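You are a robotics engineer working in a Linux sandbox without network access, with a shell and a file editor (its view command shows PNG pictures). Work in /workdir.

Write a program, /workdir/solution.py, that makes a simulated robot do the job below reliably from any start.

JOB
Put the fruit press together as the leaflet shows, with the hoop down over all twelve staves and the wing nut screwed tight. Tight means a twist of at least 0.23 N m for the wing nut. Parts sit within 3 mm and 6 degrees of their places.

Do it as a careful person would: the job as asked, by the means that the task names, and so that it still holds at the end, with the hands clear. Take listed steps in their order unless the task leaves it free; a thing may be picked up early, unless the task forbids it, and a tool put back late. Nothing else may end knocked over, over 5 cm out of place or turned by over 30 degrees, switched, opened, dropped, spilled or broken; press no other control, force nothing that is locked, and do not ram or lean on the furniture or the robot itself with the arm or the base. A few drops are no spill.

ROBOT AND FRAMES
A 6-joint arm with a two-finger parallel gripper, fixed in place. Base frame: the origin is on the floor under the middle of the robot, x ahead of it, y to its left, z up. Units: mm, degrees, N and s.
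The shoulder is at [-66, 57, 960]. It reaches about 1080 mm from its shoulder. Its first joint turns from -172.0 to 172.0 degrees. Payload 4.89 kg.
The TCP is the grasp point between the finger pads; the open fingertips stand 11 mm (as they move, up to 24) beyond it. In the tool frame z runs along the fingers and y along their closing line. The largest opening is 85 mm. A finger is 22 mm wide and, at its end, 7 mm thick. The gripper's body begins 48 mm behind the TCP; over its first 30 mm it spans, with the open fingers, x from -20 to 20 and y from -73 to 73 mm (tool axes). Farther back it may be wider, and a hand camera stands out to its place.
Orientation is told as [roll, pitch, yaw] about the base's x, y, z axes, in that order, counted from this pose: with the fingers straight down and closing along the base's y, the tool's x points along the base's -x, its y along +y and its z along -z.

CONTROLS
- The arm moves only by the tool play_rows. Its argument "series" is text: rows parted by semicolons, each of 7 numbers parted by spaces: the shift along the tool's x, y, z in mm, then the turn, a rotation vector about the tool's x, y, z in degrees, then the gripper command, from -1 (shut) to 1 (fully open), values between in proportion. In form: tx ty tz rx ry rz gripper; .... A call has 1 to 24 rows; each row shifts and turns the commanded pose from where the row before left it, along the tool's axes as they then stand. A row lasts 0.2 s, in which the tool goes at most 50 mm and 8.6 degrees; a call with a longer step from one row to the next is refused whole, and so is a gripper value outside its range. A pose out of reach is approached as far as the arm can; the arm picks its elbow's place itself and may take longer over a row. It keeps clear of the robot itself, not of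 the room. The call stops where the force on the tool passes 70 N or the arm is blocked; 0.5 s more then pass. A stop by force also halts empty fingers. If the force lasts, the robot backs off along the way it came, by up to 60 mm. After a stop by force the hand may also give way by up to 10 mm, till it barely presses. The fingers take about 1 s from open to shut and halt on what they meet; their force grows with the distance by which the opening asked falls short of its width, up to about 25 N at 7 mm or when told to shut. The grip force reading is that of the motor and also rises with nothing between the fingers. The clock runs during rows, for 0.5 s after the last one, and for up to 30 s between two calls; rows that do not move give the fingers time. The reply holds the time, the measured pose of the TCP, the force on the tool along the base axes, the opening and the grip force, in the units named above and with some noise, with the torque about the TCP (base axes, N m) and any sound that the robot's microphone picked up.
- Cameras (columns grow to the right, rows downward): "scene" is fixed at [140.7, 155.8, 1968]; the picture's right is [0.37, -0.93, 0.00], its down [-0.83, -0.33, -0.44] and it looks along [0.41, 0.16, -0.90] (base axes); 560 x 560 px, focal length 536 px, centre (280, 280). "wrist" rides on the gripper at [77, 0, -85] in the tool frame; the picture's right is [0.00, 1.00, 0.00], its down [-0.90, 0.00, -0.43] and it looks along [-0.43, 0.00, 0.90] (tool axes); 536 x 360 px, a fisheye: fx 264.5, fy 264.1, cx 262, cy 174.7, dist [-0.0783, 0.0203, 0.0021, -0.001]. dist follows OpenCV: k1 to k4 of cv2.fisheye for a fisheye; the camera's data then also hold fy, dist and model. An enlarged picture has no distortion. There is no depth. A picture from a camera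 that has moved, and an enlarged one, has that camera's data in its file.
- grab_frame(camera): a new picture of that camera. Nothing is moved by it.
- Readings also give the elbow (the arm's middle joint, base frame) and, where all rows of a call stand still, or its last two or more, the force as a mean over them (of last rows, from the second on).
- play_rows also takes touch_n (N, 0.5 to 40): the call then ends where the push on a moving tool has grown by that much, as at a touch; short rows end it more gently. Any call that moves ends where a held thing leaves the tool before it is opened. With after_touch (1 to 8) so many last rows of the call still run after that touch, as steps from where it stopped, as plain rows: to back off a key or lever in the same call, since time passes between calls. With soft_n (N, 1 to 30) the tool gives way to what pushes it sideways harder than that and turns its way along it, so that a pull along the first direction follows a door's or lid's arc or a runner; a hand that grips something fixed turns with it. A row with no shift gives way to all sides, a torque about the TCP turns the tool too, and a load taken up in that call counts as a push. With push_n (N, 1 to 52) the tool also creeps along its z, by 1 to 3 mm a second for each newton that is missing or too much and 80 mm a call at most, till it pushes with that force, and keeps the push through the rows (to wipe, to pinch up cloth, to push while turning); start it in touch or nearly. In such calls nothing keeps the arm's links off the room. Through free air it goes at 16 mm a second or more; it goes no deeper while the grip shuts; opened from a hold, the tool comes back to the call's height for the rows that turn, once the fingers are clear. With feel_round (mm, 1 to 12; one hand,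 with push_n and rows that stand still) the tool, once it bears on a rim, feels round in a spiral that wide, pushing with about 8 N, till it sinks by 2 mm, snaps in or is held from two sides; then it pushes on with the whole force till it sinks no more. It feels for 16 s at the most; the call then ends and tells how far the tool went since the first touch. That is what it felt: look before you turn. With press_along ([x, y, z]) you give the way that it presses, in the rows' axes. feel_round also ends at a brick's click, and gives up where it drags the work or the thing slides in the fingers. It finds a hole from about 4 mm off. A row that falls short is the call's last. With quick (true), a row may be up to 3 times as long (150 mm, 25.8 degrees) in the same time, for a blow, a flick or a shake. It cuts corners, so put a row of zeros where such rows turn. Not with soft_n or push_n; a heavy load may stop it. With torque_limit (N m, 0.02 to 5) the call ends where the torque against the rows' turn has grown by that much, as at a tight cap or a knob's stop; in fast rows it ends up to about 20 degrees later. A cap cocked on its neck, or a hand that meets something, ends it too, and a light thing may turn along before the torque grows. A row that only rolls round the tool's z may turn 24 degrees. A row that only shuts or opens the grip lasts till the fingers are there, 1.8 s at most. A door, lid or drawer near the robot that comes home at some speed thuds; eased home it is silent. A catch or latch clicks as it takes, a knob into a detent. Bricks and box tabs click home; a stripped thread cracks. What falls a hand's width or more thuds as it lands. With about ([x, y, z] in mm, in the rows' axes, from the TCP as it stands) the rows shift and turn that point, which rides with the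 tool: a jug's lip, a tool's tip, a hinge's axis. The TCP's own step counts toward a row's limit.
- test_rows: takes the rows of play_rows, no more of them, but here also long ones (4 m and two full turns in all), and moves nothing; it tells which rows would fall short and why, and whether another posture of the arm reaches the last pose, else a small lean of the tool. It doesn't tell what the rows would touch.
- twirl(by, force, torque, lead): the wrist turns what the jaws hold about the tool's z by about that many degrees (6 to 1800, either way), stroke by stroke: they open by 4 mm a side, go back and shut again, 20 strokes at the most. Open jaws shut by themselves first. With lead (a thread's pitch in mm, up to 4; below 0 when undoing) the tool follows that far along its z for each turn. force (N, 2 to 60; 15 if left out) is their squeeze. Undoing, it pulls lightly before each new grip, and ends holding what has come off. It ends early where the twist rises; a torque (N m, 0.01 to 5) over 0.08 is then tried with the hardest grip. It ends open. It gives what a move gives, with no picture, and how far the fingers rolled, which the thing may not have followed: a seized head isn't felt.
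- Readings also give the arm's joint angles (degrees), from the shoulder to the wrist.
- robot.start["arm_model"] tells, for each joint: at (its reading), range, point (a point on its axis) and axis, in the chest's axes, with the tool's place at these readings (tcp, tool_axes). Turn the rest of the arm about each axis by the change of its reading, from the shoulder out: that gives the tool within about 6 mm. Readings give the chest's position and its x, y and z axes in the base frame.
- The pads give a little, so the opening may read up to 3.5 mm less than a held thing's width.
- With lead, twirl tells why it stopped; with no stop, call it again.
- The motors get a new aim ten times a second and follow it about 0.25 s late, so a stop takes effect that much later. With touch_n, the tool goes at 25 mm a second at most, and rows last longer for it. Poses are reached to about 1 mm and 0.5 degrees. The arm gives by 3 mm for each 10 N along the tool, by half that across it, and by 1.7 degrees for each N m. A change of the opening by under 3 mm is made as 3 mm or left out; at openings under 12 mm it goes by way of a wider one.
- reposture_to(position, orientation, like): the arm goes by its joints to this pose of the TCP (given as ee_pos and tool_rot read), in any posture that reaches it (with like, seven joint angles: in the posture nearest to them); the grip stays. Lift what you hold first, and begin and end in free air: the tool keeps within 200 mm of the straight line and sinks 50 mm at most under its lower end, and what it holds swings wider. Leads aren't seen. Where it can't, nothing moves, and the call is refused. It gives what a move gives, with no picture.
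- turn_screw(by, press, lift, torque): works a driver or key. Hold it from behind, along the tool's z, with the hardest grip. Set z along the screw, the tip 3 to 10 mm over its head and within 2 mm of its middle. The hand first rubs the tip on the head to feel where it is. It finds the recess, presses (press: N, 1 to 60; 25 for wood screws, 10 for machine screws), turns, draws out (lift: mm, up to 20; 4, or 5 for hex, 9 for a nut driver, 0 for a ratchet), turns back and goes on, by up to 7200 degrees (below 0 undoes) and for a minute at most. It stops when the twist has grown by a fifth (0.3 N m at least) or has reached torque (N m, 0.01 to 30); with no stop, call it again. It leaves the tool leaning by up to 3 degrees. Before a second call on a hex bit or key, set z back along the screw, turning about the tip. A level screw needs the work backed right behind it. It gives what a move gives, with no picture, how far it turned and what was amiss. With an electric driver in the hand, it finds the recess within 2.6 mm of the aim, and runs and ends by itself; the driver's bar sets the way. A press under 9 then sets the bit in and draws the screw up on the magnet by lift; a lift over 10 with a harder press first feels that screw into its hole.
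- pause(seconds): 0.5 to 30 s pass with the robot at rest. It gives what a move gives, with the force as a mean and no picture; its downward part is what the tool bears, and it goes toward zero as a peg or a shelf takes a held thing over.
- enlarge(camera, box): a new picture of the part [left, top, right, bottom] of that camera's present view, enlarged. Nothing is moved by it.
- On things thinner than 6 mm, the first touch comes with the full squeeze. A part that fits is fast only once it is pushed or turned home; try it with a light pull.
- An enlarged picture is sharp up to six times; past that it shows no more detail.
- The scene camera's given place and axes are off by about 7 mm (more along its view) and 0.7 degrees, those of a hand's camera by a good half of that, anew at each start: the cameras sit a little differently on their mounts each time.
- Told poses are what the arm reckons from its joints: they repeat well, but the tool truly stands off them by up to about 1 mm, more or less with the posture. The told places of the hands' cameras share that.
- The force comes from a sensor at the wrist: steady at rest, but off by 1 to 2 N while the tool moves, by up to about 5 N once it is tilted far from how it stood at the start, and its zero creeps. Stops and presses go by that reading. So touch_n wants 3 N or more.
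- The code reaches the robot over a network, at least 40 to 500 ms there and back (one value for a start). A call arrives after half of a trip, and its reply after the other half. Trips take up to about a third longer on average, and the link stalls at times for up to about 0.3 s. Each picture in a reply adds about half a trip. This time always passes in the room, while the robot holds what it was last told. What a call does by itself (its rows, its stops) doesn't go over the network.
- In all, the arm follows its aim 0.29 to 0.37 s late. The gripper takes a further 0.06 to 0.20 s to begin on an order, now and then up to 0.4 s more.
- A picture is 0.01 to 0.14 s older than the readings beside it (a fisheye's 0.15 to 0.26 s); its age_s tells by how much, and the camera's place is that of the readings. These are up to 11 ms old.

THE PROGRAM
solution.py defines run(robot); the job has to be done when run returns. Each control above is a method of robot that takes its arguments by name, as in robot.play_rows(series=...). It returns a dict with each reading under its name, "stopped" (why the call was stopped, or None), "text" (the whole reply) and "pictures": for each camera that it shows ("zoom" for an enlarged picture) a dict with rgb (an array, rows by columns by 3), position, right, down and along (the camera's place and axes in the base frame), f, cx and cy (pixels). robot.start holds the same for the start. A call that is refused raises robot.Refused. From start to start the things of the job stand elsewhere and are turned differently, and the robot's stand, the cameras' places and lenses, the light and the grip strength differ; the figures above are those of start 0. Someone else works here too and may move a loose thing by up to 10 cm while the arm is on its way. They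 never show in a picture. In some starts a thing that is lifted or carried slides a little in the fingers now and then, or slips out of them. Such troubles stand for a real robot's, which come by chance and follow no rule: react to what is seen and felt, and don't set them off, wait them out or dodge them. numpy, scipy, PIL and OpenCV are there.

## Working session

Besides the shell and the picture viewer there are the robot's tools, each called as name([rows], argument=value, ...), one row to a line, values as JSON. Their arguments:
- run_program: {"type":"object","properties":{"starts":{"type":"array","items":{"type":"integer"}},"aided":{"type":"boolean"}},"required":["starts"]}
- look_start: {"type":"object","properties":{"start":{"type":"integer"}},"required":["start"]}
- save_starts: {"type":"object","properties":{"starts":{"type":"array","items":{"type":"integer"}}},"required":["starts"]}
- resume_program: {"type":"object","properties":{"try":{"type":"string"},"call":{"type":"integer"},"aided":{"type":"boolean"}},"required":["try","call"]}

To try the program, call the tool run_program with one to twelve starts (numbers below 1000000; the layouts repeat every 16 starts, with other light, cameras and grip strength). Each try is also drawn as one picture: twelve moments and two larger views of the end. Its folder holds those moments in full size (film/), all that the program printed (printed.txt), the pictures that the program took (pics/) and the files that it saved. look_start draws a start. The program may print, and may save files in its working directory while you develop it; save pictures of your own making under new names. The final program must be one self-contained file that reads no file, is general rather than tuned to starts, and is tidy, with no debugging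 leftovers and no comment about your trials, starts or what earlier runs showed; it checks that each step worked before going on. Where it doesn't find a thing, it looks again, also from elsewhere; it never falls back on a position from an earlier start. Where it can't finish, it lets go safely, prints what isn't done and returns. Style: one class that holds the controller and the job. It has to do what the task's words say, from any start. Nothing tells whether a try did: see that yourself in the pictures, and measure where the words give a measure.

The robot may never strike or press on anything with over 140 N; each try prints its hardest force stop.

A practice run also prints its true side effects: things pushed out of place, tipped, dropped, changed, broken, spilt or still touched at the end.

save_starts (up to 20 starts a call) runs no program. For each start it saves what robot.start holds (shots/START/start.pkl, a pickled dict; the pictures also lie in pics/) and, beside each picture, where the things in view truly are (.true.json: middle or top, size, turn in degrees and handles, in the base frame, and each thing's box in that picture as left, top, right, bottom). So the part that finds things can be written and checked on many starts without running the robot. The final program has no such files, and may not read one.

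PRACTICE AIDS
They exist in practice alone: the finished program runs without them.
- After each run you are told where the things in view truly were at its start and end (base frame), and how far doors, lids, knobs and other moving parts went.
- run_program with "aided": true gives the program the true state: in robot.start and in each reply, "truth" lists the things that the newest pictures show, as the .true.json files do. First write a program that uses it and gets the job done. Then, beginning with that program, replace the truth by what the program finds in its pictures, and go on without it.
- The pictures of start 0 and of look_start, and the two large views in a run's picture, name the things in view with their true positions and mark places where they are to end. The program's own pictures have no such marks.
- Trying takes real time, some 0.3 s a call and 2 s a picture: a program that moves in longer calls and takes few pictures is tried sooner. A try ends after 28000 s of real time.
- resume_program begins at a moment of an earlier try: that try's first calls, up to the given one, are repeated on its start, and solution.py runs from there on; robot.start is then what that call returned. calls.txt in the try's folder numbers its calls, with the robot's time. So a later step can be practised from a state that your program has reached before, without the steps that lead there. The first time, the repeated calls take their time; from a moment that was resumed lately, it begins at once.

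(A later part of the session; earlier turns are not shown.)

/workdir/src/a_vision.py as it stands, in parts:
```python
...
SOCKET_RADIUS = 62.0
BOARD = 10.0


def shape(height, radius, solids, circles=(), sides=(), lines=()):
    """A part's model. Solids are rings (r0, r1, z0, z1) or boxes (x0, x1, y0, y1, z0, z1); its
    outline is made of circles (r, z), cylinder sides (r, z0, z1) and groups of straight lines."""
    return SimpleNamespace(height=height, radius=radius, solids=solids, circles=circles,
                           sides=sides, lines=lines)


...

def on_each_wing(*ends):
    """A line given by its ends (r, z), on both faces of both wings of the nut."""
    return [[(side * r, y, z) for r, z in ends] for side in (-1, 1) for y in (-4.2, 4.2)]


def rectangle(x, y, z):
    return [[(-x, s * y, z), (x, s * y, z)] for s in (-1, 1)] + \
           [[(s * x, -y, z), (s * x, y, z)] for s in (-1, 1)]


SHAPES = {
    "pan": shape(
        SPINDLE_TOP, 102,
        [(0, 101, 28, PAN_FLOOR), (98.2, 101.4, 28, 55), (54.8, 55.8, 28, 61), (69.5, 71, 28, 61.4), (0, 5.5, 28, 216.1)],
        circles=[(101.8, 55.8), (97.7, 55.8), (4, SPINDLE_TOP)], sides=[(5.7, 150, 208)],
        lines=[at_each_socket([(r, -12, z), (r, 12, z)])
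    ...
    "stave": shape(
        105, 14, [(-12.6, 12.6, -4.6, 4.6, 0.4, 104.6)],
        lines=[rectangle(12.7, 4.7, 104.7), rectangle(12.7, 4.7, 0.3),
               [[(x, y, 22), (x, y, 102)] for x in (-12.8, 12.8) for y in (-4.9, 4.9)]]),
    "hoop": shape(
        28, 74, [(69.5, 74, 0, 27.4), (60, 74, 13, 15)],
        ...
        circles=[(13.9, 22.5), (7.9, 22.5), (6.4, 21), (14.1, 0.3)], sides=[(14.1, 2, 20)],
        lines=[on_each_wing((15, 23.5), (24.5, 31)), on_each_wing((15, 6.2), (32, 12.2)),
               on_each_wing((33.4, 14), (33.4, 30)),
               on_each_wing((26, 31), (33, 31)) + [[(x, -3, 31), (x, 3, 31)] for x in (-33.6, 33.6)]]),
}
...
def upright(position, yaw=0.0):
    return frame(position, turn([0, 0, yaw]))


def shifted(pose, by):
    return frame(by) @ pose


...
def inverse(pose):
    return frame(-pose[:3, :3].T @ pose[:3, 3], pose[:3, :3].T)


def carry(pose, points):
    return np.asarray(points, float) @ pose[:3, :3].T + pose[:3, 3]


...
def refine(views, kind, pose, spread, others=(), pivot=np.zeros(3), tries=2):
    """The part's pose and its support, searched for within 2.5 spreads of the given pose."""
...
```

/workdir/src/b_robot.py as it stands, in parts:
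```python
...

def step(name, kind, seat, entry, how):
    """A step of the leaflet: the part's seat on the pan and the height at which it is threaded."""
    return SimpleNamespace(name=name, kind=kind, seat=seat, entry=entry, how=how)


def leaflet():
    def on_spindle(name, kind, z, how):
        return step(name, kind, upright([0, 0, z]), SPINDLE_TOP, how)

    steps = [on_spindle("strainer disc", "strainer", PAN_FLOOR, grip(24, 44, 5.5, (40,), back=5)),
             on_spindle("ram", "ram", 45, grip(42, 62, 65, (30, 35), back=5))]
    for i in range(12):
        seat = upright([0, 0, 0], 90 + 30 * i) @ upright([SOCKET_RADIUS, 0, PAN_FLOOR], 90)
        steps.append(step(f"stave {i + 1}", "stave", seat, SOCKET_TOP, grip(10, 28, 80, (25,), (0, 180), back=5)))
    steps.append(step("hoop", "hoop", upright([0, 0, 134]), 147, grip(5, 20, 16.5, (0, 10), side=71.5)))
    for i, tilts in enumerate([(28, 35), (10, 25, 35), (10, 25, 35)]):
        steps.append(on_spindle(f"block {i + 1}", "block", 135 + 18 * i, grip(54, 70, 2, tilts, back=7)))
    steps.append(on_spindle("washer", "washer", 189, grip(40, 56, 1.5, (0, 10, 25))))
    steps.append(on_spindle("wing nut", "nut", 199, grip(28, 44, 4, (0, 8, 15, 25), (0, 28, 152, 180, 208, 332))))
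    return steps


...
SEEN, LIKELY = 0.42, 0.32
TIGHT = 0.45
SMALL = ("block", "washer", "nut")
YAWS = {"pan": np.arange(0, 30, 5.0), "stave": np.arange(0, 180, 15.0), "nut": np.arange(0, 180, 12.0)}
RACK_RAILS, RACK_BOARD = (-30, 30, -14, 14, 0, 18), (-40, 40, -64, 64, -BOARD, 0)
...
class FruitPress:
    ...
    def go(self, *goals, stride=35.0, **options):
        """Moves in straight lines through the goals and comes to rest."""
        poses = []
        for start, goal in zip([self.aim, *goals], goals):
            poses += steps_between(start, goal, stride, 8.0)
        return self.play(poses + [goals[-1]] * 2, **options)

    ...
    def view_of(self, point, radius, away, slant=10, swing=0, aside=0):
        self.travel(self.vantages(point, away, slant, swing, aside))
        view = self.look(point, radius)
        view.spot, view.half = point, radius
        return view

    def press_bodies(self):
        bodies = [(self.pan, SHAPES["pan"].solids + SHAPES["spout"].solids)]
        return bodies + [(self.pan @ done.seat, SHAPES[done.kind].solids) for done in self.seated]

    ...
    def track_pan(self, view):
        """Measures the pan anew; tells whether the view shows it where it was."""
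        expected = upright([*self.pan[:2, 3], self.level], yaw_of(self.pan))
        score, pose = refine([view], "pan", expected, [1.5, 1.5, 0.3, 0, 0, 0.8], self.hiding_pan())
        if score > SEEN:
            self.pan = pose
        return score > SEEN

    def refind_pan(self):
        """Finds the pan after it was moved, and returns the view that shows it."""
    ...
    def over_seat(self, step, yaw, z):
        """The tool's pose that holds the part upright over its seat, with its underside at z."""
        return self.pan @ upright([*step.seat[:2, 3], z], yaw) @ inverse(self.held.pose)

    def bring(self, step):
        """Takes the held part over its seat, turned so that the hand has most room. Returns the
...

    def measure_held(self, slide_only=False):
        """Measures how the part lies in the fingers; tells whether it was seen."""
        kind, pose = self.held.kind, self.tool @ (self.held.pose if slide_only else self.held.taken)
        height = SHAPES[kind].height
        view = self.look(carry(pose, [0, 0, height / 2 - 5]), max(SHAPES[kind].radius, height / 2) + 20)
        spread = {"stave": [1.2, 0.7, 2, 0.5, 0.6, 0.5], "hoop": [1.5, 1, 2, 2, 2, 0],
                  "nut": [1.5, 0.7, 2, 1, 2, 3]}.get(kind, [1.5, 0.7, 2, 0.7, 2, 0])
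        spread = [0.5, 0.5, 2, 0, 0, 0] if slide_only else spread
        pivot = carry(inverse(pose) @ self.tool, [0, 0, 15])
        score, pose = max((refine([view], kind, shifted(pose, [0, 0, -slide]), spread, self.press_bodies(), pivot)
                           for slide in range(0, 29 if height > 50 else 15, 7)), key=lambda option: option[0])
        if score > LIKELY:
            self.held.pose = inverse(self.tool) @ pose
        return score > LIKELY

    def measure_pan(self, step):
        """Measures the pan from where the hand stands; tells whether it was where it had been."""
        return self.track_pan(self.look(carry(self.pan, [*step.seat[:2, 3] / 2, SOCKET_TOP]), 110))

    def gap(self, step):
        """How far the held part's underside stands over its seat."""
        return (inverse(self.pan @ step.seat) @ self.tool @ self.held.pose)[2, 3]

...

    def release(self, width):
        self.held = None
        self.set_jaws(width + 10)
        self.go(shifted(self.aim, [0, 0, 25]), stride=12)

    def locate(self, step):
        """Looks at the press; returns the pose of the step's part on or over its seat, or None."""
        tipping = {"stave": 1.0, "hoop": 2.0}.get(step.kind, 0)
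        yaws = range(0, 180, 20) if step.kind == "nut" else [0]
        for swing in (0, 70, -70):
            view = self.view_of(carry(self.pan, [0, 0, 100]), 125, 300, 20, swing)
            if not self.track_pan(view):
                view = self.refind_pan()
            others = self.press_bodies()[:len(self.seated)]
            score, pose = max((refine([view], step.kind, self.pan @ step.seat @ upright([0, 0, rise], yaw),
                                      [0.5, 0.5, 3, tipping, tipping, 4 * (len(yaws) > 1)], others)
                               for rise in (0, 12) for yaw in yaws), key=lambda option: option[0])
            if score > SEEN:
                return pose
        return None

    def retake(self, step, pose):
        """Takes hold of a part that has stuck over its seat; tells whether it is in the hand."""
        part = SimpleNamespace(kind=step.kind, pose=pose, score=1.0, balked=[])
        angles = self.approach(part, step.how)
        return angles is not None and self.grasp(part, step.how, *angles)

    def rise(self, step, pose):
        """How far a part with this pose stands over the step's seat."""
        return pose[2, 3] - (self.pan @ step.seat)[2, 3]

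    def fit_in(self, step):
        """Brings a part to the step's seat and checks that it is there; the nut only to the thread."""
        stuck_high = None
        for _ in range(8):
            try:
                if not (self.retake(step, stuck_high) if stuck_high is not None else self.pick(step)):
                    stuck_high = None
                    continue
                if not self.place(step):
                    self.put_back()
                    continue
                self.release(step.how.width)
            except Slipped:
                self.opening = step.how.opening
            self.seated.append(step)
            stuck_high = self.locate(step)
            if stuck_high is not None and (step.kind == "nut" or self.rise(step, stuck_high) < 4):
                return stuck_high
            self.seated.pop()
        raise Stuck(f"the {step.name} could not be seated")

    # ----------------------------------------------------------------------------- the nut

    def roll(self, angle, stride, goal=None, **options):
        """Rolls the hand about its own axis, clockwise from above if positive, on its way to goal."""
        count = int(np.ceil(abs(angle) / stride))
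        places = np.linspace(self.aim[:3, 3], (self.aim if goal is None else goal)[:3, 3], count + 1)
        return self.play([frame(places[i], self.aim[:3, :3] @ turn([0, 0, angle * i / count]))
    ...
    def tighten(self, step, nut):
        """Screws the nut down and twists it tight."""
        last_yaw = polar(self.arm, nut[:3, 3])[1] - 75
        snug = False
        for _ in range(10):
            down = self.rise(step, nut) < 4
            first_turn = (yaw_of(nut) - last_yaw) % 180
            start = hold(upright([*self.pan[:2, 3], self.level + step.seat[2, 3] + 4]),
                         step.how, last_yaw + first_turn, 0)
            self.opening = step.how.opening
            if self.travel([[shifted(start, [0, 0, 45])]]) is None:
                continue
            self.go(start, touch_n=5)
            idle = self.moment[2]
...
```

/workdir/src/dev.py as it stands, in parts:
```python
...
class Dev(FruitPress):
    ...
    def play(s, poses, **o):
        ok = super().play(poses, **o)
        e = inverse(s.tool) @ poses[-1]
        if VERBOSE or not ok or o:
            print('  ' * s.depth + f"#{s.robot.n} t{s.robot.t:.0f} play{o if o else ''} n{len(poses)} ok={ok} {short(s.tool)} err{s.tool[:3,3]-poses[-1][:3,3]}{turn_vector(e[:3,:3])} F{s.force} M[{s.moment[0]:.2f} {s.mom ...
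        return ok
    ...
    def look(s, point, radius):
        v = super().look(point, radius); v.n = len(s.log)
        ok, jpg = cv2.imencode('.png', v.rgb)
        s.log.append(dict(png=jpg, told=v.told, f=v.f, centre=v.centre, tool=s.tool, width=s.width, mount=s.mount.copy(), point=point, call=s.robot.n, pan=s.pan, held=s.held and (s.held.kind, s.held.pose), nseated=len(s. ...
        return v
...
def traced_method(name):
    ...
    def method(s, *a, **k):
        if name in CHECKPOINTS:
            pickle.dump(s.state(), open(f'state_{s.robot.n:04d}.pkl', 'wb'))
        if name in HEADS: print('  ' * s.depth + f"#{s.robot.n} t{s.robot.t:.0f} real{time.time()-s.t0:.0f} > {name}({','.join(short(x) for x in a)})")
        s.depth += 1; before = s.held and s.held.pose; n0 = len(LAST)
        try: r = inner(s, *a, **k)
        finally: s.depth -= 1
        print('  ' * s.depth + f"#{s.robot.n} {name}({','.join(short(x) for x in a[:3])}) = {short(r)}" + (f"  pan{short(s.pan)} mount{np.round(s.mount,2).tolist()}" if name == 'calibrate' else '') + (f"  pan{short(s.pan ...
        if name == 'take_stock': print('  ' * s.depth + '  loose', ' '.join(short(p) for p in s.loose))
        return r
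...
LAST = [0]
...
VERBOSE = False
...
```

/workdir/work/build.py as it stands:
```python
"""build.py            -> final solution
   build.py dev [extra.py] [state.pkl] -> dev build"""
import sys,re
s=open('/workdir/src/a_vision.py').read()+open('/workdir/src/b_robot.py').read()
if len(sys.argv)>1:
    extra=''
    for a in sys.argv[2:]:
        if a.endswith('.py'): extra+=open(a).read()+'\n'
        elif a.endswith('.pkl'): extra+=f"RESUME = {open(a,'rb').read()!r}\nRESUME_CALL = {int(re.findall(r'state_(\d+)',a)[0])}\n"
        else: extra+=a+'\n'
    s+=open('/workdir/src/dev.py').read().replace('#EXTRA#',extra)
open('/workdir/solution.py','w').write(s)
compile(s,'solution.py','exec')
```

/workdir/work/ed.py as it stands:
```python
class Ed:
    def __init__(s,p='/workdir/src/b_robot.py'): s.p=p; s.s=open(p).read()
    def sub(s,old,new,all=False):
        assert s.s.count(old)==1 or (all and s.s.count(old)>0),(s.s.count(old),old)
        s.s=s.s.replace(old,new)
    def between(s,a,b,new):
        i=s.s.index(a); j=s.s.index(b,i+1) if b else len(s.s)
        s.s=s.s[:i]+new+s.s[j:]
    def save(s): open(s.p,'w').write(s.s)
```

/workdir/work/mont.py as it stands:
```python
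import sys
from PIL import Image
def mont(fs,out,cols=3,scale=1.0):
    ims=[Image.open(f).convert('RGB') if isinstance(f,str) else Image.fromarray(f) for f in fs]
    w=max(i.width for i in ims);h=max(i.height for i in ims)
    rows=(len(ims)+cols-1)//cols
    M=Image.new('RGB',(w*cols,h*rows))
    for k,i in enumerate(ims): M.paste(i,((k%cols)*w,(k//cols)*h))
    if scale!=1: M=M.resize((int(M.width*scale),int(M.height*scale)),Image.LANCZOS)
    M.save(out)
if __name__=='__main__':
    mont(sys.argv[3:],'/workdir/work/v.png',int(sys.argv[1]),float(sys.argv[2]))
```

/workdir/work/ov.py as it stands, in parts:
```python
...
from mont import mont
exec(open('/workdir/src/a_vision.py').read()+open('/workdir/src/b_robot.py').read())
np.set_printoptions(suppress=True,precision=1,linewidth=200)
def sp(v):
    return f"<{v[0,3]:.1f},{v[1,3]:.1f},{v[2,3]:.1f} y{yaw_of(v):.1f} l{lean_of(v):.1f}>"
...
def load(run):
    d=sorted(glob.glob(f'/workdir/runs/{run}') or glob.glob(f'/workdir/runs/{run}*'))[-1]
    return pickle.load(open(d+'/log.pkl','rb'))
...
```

```bash
cd /workdir/work && cat > e.py <<'EOF'
from ed import Ed
v=Ed('/workdir/src/a_vision.py')
v.sub('''def rectangle(x, y, z):
    return [[(-x, s * y, z), (x, s * y, z)] for s in (-1, 1)] + \\
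           [[(s * x, -y, z), (s * x, y, z)] for s in (-1, 1)]
''','''def mirrored(*ends):
    """A line and its mirror images in the part's two upright planes of symmetry."""
    return list({tuple(sorted((i * x, j * y, z) for x, y, z in ends)) for i in (-1, 1) for j in (-1, 1)})
''')
v.sub('''        105, 14, [(-12.6, 12.6, -4.6, 4.6, 0.4, 104.6)],
        lines=[rectangle(12.7, 4.7, 104.7), rectangle(12.7, 4.7, 0.3),
               [[(x, y, 22), (x, y, 102)] for x in (-12.8, 12.8) for y in (-4.9, 4.9)]]),
''','''        105, 14, [STAVE],
        lines=[mirrored((-12.7, 4.7, z), (12.7, 4.7, z)) + mirrored((12.7, -4.7, z), (12.7, 4.7, z))
               for z in (104.7, 0.3)] + [mirrored((12.8, 4.9, 22), (12.8, 4.9, 102))]),
    "held stave": shape(
        105, 14, [STAVE],
        lines=[mirrored((x, -3.6, z), (x, 3.6, z)) for x, z in ((11.8, 105), (13, 103.8), (12.8, 0.8))]
        + [mirrored((12.8, 4.9, z0), (12.8, 4.9, z1)) for z0, z1 in ((2, 14), (20, 80))]),
''')
v.sub('''def on_each_wing(*ends):
    """A line given by its ends (r, z), on both faces of both wings of the nut."""
    return [[(side * r, y, z) for r, z in ends] for side in (-1, 1) for y in (-4.2, 4.2)]


''','')
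v.sub('''        lines=[on_each_wing((15, 23.5), (24.5, 31)), on_each_wing((15, 6.2), (32, 12.2)),
               on_each_wing((33.4, 14), (33.4, 30)),
               on_each_wing((26, 31), (33, 31)) + [[(x, -3, 31), (x, 3, 31)] for x in (-33.6, 33.6)]]),''',
'''        lines=[mirrored((15, 4.2, 23.5), (24.5, 4.2, 31)), mirrored((15, 4.2, 6.2), (32, 4.2, 12.2)),
               mirrored((33.4, 4.2, 14), (33.4, 4.2, 30)),
               mirrored((26, 4.2, 31), (33, 4.2, 31)) + mirrored((33.6, -3, 31), (33.6, 3, 31))]),''')
v.sub('BOARD = 10.0\n','BOARD = 10.0\nSTAVE = (-12.6, 12.6, -4.6, 4.6, 0.4, 104.6)\n')
v.save()
e=Ed()
e.between('def step(name','def leaflet():','''def step(name, kind, seat, entry, how):
    """A step of the leaflet: the part's seat on the pan and the height at which it is threaded.
    The nut comes to rest on the thread, over its seat."""
    return SimpleNamespace(name=name, kind=kind, seat=seat, entry=entry, how=how,
                           rest=seat[2, 3] + 9.5 * (kind == "nut"))


''')
e.sub('TIGHT = 0.45\n','''TIGHT = 0.45
PROBES = ((0, 0), (0, 0), (1, 0), (-1, 0), (0, 1), (0, -1), (2, 0), (-2, 0), (0, 0), (3, 0), (-3, 0))
''')
e.between('    def measure_held','    def measure_pan','''    def measure_held(self):
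        """Measures how the part lies in the fingers, through which it may have slid."""
        kind, pose = self.held.kind, self.tool @ self.held.taken
        height = SHAPES[kind].height
        view = self.look(carry(pose, [0, 0, height / 2 - 5]), max(SHAPES[kind].radius, height / 2) + 20)
        spread = {"stave": [0.4, 0.7, 2, 0.5, 1, 0.5], "hoop": [1.5, 1, 2, 2, 2, 0],
                  "nut": [1.5, 0.7, 2, 1, 2, 3]}.get(kind, [1.5, 0.7, 2, 0.7, 2, 0])
        pivot = carry(inverse(pose) @ self.tool, [0, 0, 15])
        score, pose = max((refine([view], kind.replace("stave", "held stave"), shifted(pose, [0, 0, -slide]),
                                  spread, self.press_bodies(), pivot)
                           for slide in range(0, 29 if height > 50 else 15, 7)), key=lambda option: option[0])
        if score > LIKELY:
            self.held.pose = inverse(self.tool) @ pose

''')
e.between('    def gap(self','    def release(self','''    def rise(self, step, pose):
        """How far a part with this pose stands over the place where it should come to rest."""
        return pose[2, 3] - self.pan[2, 3] - step.rest

    def lower(self, step, yaw, probe):
        """Lowers the held part by touch, slowly through its entry; tells whether it went in."""
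        aside = (self.pan @ upright([0, 0, 0], yaw))[:3, :2] @ probe * (1.3 if step.kind == "stave" else 2.2)
        heights = [*np.arange(4, -4, -1.0) + step.entry, *np.linspace(step.entry - 4, step.rest - 15, 8)]
        poses = [shifted(self.over_seat(step, yaw, z), aside) for z in heights]
        if self.go(shifted(poses[0], [0, 0, 8]), poses[0], touch_n=6):
            self.play(poses, touch_n=5)
        depth, gap = step.entry - step.rest, self.rise(step, self.tool @ self.held.pose)
        if 2.5 < gap < depth - 6:
            self.go(poses[-1], touch_n=12)
        return self.rise(step, self.tool @ self.held.pose) < np.clip(depth - 8, 4, 10)

    def place(self, step):
        """Sets the held part on its seat. Where it catches, it is lifted, measured anew and tried
        a little aside. Tells whether it got there."""
        for probe in PROBES:
            yaw = self.bring(step)
            if yaw is None:
                continue
            self.measure_held()
            if not self.measure_pan(step):
                self.refind_pan()
            elif self.lower(step, yaw, probe):
                return True
        return False

''')
e.between('    def locate(self','    def retake(self','''    def locate(self, step):
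        """Looks at the press; returns the pose of the step's part on or over its seat, or None."""
        rises, yaws = (0, 12), [0]
        spread = [0.5, 0.5, 3, 0, 0, 0]
        if step.kind == "stave":
            rises, spread = [0], [0.5, 0.5, 0.3, 0.8, 0.8, 0]
        elif step.kind == "hoop":
            spread[3:5] = 2, 2
        elif step.kind == "nut":
            yaws, spread[5] = range(0, 180, 20), 4
        for swing in (0, 70, -70):
            view = self.view_of(carry(self.pan, [0, 0, 100]), 125, 300, 20, swing)
            if not self.track_pan(view):
                view = self.refind_pan()
            others = self.press_bodies()[:len(self.seated)]
            score, pose = max((refine([view], step.kind, self.pan @ step.seat @ upright([0, 0, rise], yaw),
                                      spread, others) for rise, yaw in product(rises, yaws)),
                              key=lambda option: option[0])
            if score > SEEN:
                return pose
        return None

''')
e.sub('''    def rise(self, step, pose):
        """How far a part with this pose stands over the step's seat."""
        return pose[2, 3] - (self.pan @ step.seat)[2, 3]

''','')
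e.sub('(step.kind == "nut" or self.rise(step, stuck_high) < 4)','self.rise(step, stuck_high) < 4')
e.sub('self.rise(step, nut) < 4','self.rise(step, nut) < -5.5',all=True)
e.save()
d=Ed('/workdir/src/dev.py')
d.sub("cv2.imencode('.png', v.rgb)","cv2.imencode('.jpg', v.rgb, [cv2.IMWRITE_JPEG_QUALITY, 97, cv2.IMWRITE_JPEG_SAMPLING_FACTOR, cv2.IMWRITE_JPEG_SAMPLING_FACTOR_444])")
d.sub("s.gap(a[0]):.1f","s.rise(a[0], s.tool @ s.held.pose):.1f")
d.sub("if VERBOSE or not ok or o:","if VERBOSE or not ok or 'torque_limit' in o or (len(s.seated) == 20 and not s.held):")
d.sub("max(LAST[-2:] if a[0].kind != 'nut' else LAST[-18:])","max(LAST[-{'nut':18,'stave':1}.get(a[0].kind,2):])")
d.save()
EOF
python e.py && cat > loc.py <<'EOF'
from ov import *
S=leaflet()
for run in ('020_start101','020_start105','020_start111'):
    L=load(run)
    for i,l in enumerate(L[:-1]):
        if l['pan'] is None or l['held'] or np.linalg.norm(l['point']-carry(l['pan'],[0,0,100]))>1: continue
        n=l['nseated']; st=S[n-1]
        if st.kind!='stave': continue
        v=view(l); pan=L[i+1]['pan']
        B=[(pan,SHAPES['pan'].solids)]+[(pan@d.seat,SHAPES[d.kind].solids) for d in S[:n-1]]
        s,p=refine([v],'stave',pan@st.seat,[.5,.5,.3,.8,.8,0],B)
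        neg=[refine([v],'stave',pan@o.seat,[.5,.5,.3,.8,.8,0],B+[(pan@st.seat,SHAPES['stave'].solids)])[0] for o in S[n:14]]
        print(run,i,st.name,f'{s:.2f}',sp(inverse(pan@st.seat)@p),np.round(neg,2).tolist())
EOF
python loc.py
```

```text
020_start101 27 stave 1 0.57 <-0.1,0.2,0.0 y-0.0 l0.3> [0.03, -0.01, 0.01, 0.09, -0.03, -0.02, 0.03, 0.33, 0.36, 0.27, 0.22]
020_start101 30 stave 1 0.59 <-0.3,-0.2,-0.0 y-0.0 l1.2> [0.02, -0.01, 0.02, 0.09, 0.03, -0.03, 0.03, 0.37, 0.34, 0.24, 0.16]
020_start101 33 stave 1 0.54 <-0.1,0.2,0.0 y-0.0 l0.3> [0.04, 0.03, 0.02, 0.03, -0.01, -0.0, 0.04, 0.37, 0.35, 0.32, 0.21]
020_start101 34 stave 1 0.36 <-0.2,-0.1,-0.0 y-0.0 l1.5> [0.09, 0.01, -0.02, 0.05, 0.0, -0.02, 0.04, 0.36, 0.43, 0.3, 0.25]
020_start101 35 stave 1 0.12 <0.6,-0.2,-0.0 y-0.0 l1.9> [0.18, 0.33, 0.03, 0.01, 0.01, -0.03, -0.01, -0.06, 0.05, 0.13, 0.4]
020_start101 36 stave 1 0.02 <0.0,0.2,-0.0 y-0.0 l0.7> [-0.05, 0.08, 0.08, 0.03, 0.12, 0.35, 0.21, 0.28, 0.27, 0.36, 0.08]
020_start101 41 stave 1 0.56 <-0.1,0.2,0.0 y0.0 l0.4> [0.03, 0.01, -0.0, -0.02, 0.03, -0.01, 0.02, 0.34, 0.39, 0.26, 0.2]
020_start101 42 stave 1 0.54 <-0.0,0.1,0.0 y-0.0 l0.2> [0.06, 0.04, 0.01, 0.05, -0.03, -0.03, 0.04, 0.35, 0.34, 0.29, 0.17]
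020_start101 45 stave 1 0.57 <-0.0,-0.0,0.0 y-0.0 l0.2> [0.05, 0.02, -0.0, 0.07, -0.02, 0.04, 0.05, 0.33, 0.36, 0.29, 0.17]
020_start105 28 stave 1 0.67 <-0.1,0.5,0.0 y0.0 l0.5> [0.05, 0.0, 0.01, 0.04, -0.06, 0.02, 0.03, 0.3, 0.34, 0.3, 0.22]
020_start105 33 stave 2 0.72 <0.1,0.2,0.0 y0.0 l0.6> [-0.04, -0.02, 0.09, -0.08, 0.0, 0.03, 0.32, 0.27, 0.29, 0.2]
020_start105 38 stave 3 0.77 <-0.2,0.1,-0.0 y-0.0 l0.6> [0.18, 0.06, -0.05, 0.02, 0.04, 0.27, 0.34, 0.35, 0.22]
020_start105 43 stave 4 0.53 <-0.2,-0.0,0.0 y-0.0 l0.3> [0.06, -0.05, 0.02, 0.03, 0.33, 0.24, 0.32, 0.28]
020_start105 51 stave 5 0.63 <-0.1,0.1,0.0 y-0.0 l0.4> [-0.04, -0.0, 0.03, 0.36, 0.27, 0.28, 0.27]
020_start105 57 stave 5 0.69 <-0.1,-0.0,0.0 y0.0 l0.3> [-0.06, -0.01, 0.04, 0.32, 0.37, 0.32, 0.18]
020_start105 62 stave 6 0.61 <0.3,0.1,0.0 y0.0 l0.6> [0.04, 0.01, 0.34, 0.35, 0.29, 0.25]
020_start105 65 stave 6 0.73 <0.4,0.0,0.0 y0.0 l0.4> [0.1, 0.03, 0.31, 0.24, 0.3, 0.25]
020_start105 68 stave 6 0.67 <0.3,0.1,0.0 y0.0 l0.6> [0.09, 0.04, 0.32, 0.23, 0.3, 0.23]
020_start105 71 stave 6 0.60 <0.3,0.1,0.0 y0.0 l0.4> [0.1, 0.03, 0.3, 0.26, 0.28, 0.22]
020_start105 74 stave 6 0.67 <0.2,0.1,0.0 y0.0 l0.5> [0.09, 0.03, 0.33, 0.37, 0.33, 0.2]
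020_start105 77 stave 6 0.66 <0.3,0.1,0.0 y0.0 l0.4> [0.08, 0.05, 0.33, 0.18, 0.29, 0.25]
020_start105 80 stave 6 0.61 <0.0,0.2,0.0 y0.0 l0.6> [0.09, 0.02, 0.34, 0.24, 0.29, 0.26]
020_start111 32 stave 1 0.40 <-0.2,0.7,-0.0 y-0.0 l2.2> [0.03, -0.0, -0.0, 0.06, -0.05, 0.08, 0.06, 0.37, 0.19, 0.29, 0.19]
020_start111 33 stave 1 0.26 <0.5,0.0,-0.0 y-0.0 l0.1> [0.22, 0.34, 0.05, -0.01, -0.09, -0.0, -0.05, -0.02, 0.06, 0.39, 0.29]
020_start111 34 stave 1 0.04 <-0.3,0.1,-0.1 y-0.0 l1.2> [0.04, 0.05, 0.01, -0.01, 0.15, 0.44, 0.02, 0.18, 0.36, 0.21, 0.07]
020_start111 39 stave 1 0.60 <-0.1,0.1,0.0 y-0.0 l0.4> [0.12, -0.02, 0.04, 0.07, -0.01, 0.1, 0.04, 0.34, 0.2, 0.27, 0.17]
020_start111 42 stave 1 0.60 <-0.2,0.1,0.0 y0.0 l0.4> [0.03, -0.03, 0.02, 0.06, -0.06, 0.08, 0.06, 0.36, 0.17, 0.26, 0.24]
020_start111 45 stave 1 0.58 <-0.1,0.2,0.0 y-0.0 l0.3> [0.13, 0.0, 0.03, 0.05, -0.07, 0.03, 0.04, 0.37, 0.19, 0.27, 0.22]
020_start111 48 stave 1 0.59 <-0.1,0.2,0.0 y-0.0 l0.4> [0.16, -0.04, 0.01, 0.05, -0.01, 0.07, 0.05, 0.36, 0.2, 0.28, 0.2]
020_start111 51 stave 1 0.59 <-0.1,0.0,0.0 y0.0 l0.4> [0.02, -0.04, 0.02, 0.0, -0.06, 0.02, 0.02, 0.35, 0.19, 0.28, 0.2]
020_start111 54 stave 1 0.66 <-0.1,0.2,0.0 y-0.0 l0.4> [0.12, -0.02, 0.02, 0.06, -0.04, 0.06, 0.05, 0.34, 0.2, 0.27, 0.18]
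```

```bash
cd /workdir/work && cat > e.py <<'EOF'
from ed import Ed
e=Ed()
e.sub('''        rises, yaws = (0, 12), [0]
        spread = [0.5, 0.5, 3, 0, 0, 0]
        if step.kind == "stave":
            rises, spread = [0], [0.5, 0.5, 0.3, 0.8, 0.8, 0]
''','''        slant, rises, yaws, spread = 20, (0, 12), [0], [0.5, 0.5, 3, 0, 0, 0]
        if step.kind == "stave":
            slant, rises, spread = 40, [0], [0.5, 0.5, 0.3, 0.8, 0.8, 0]
''')
e.sub('125, 300, 20, swing)','125, 300, slant, swing)')
e.save()
EOF
python e.py && cd .. && python work/build.py dev
```

```text
(no output)
```

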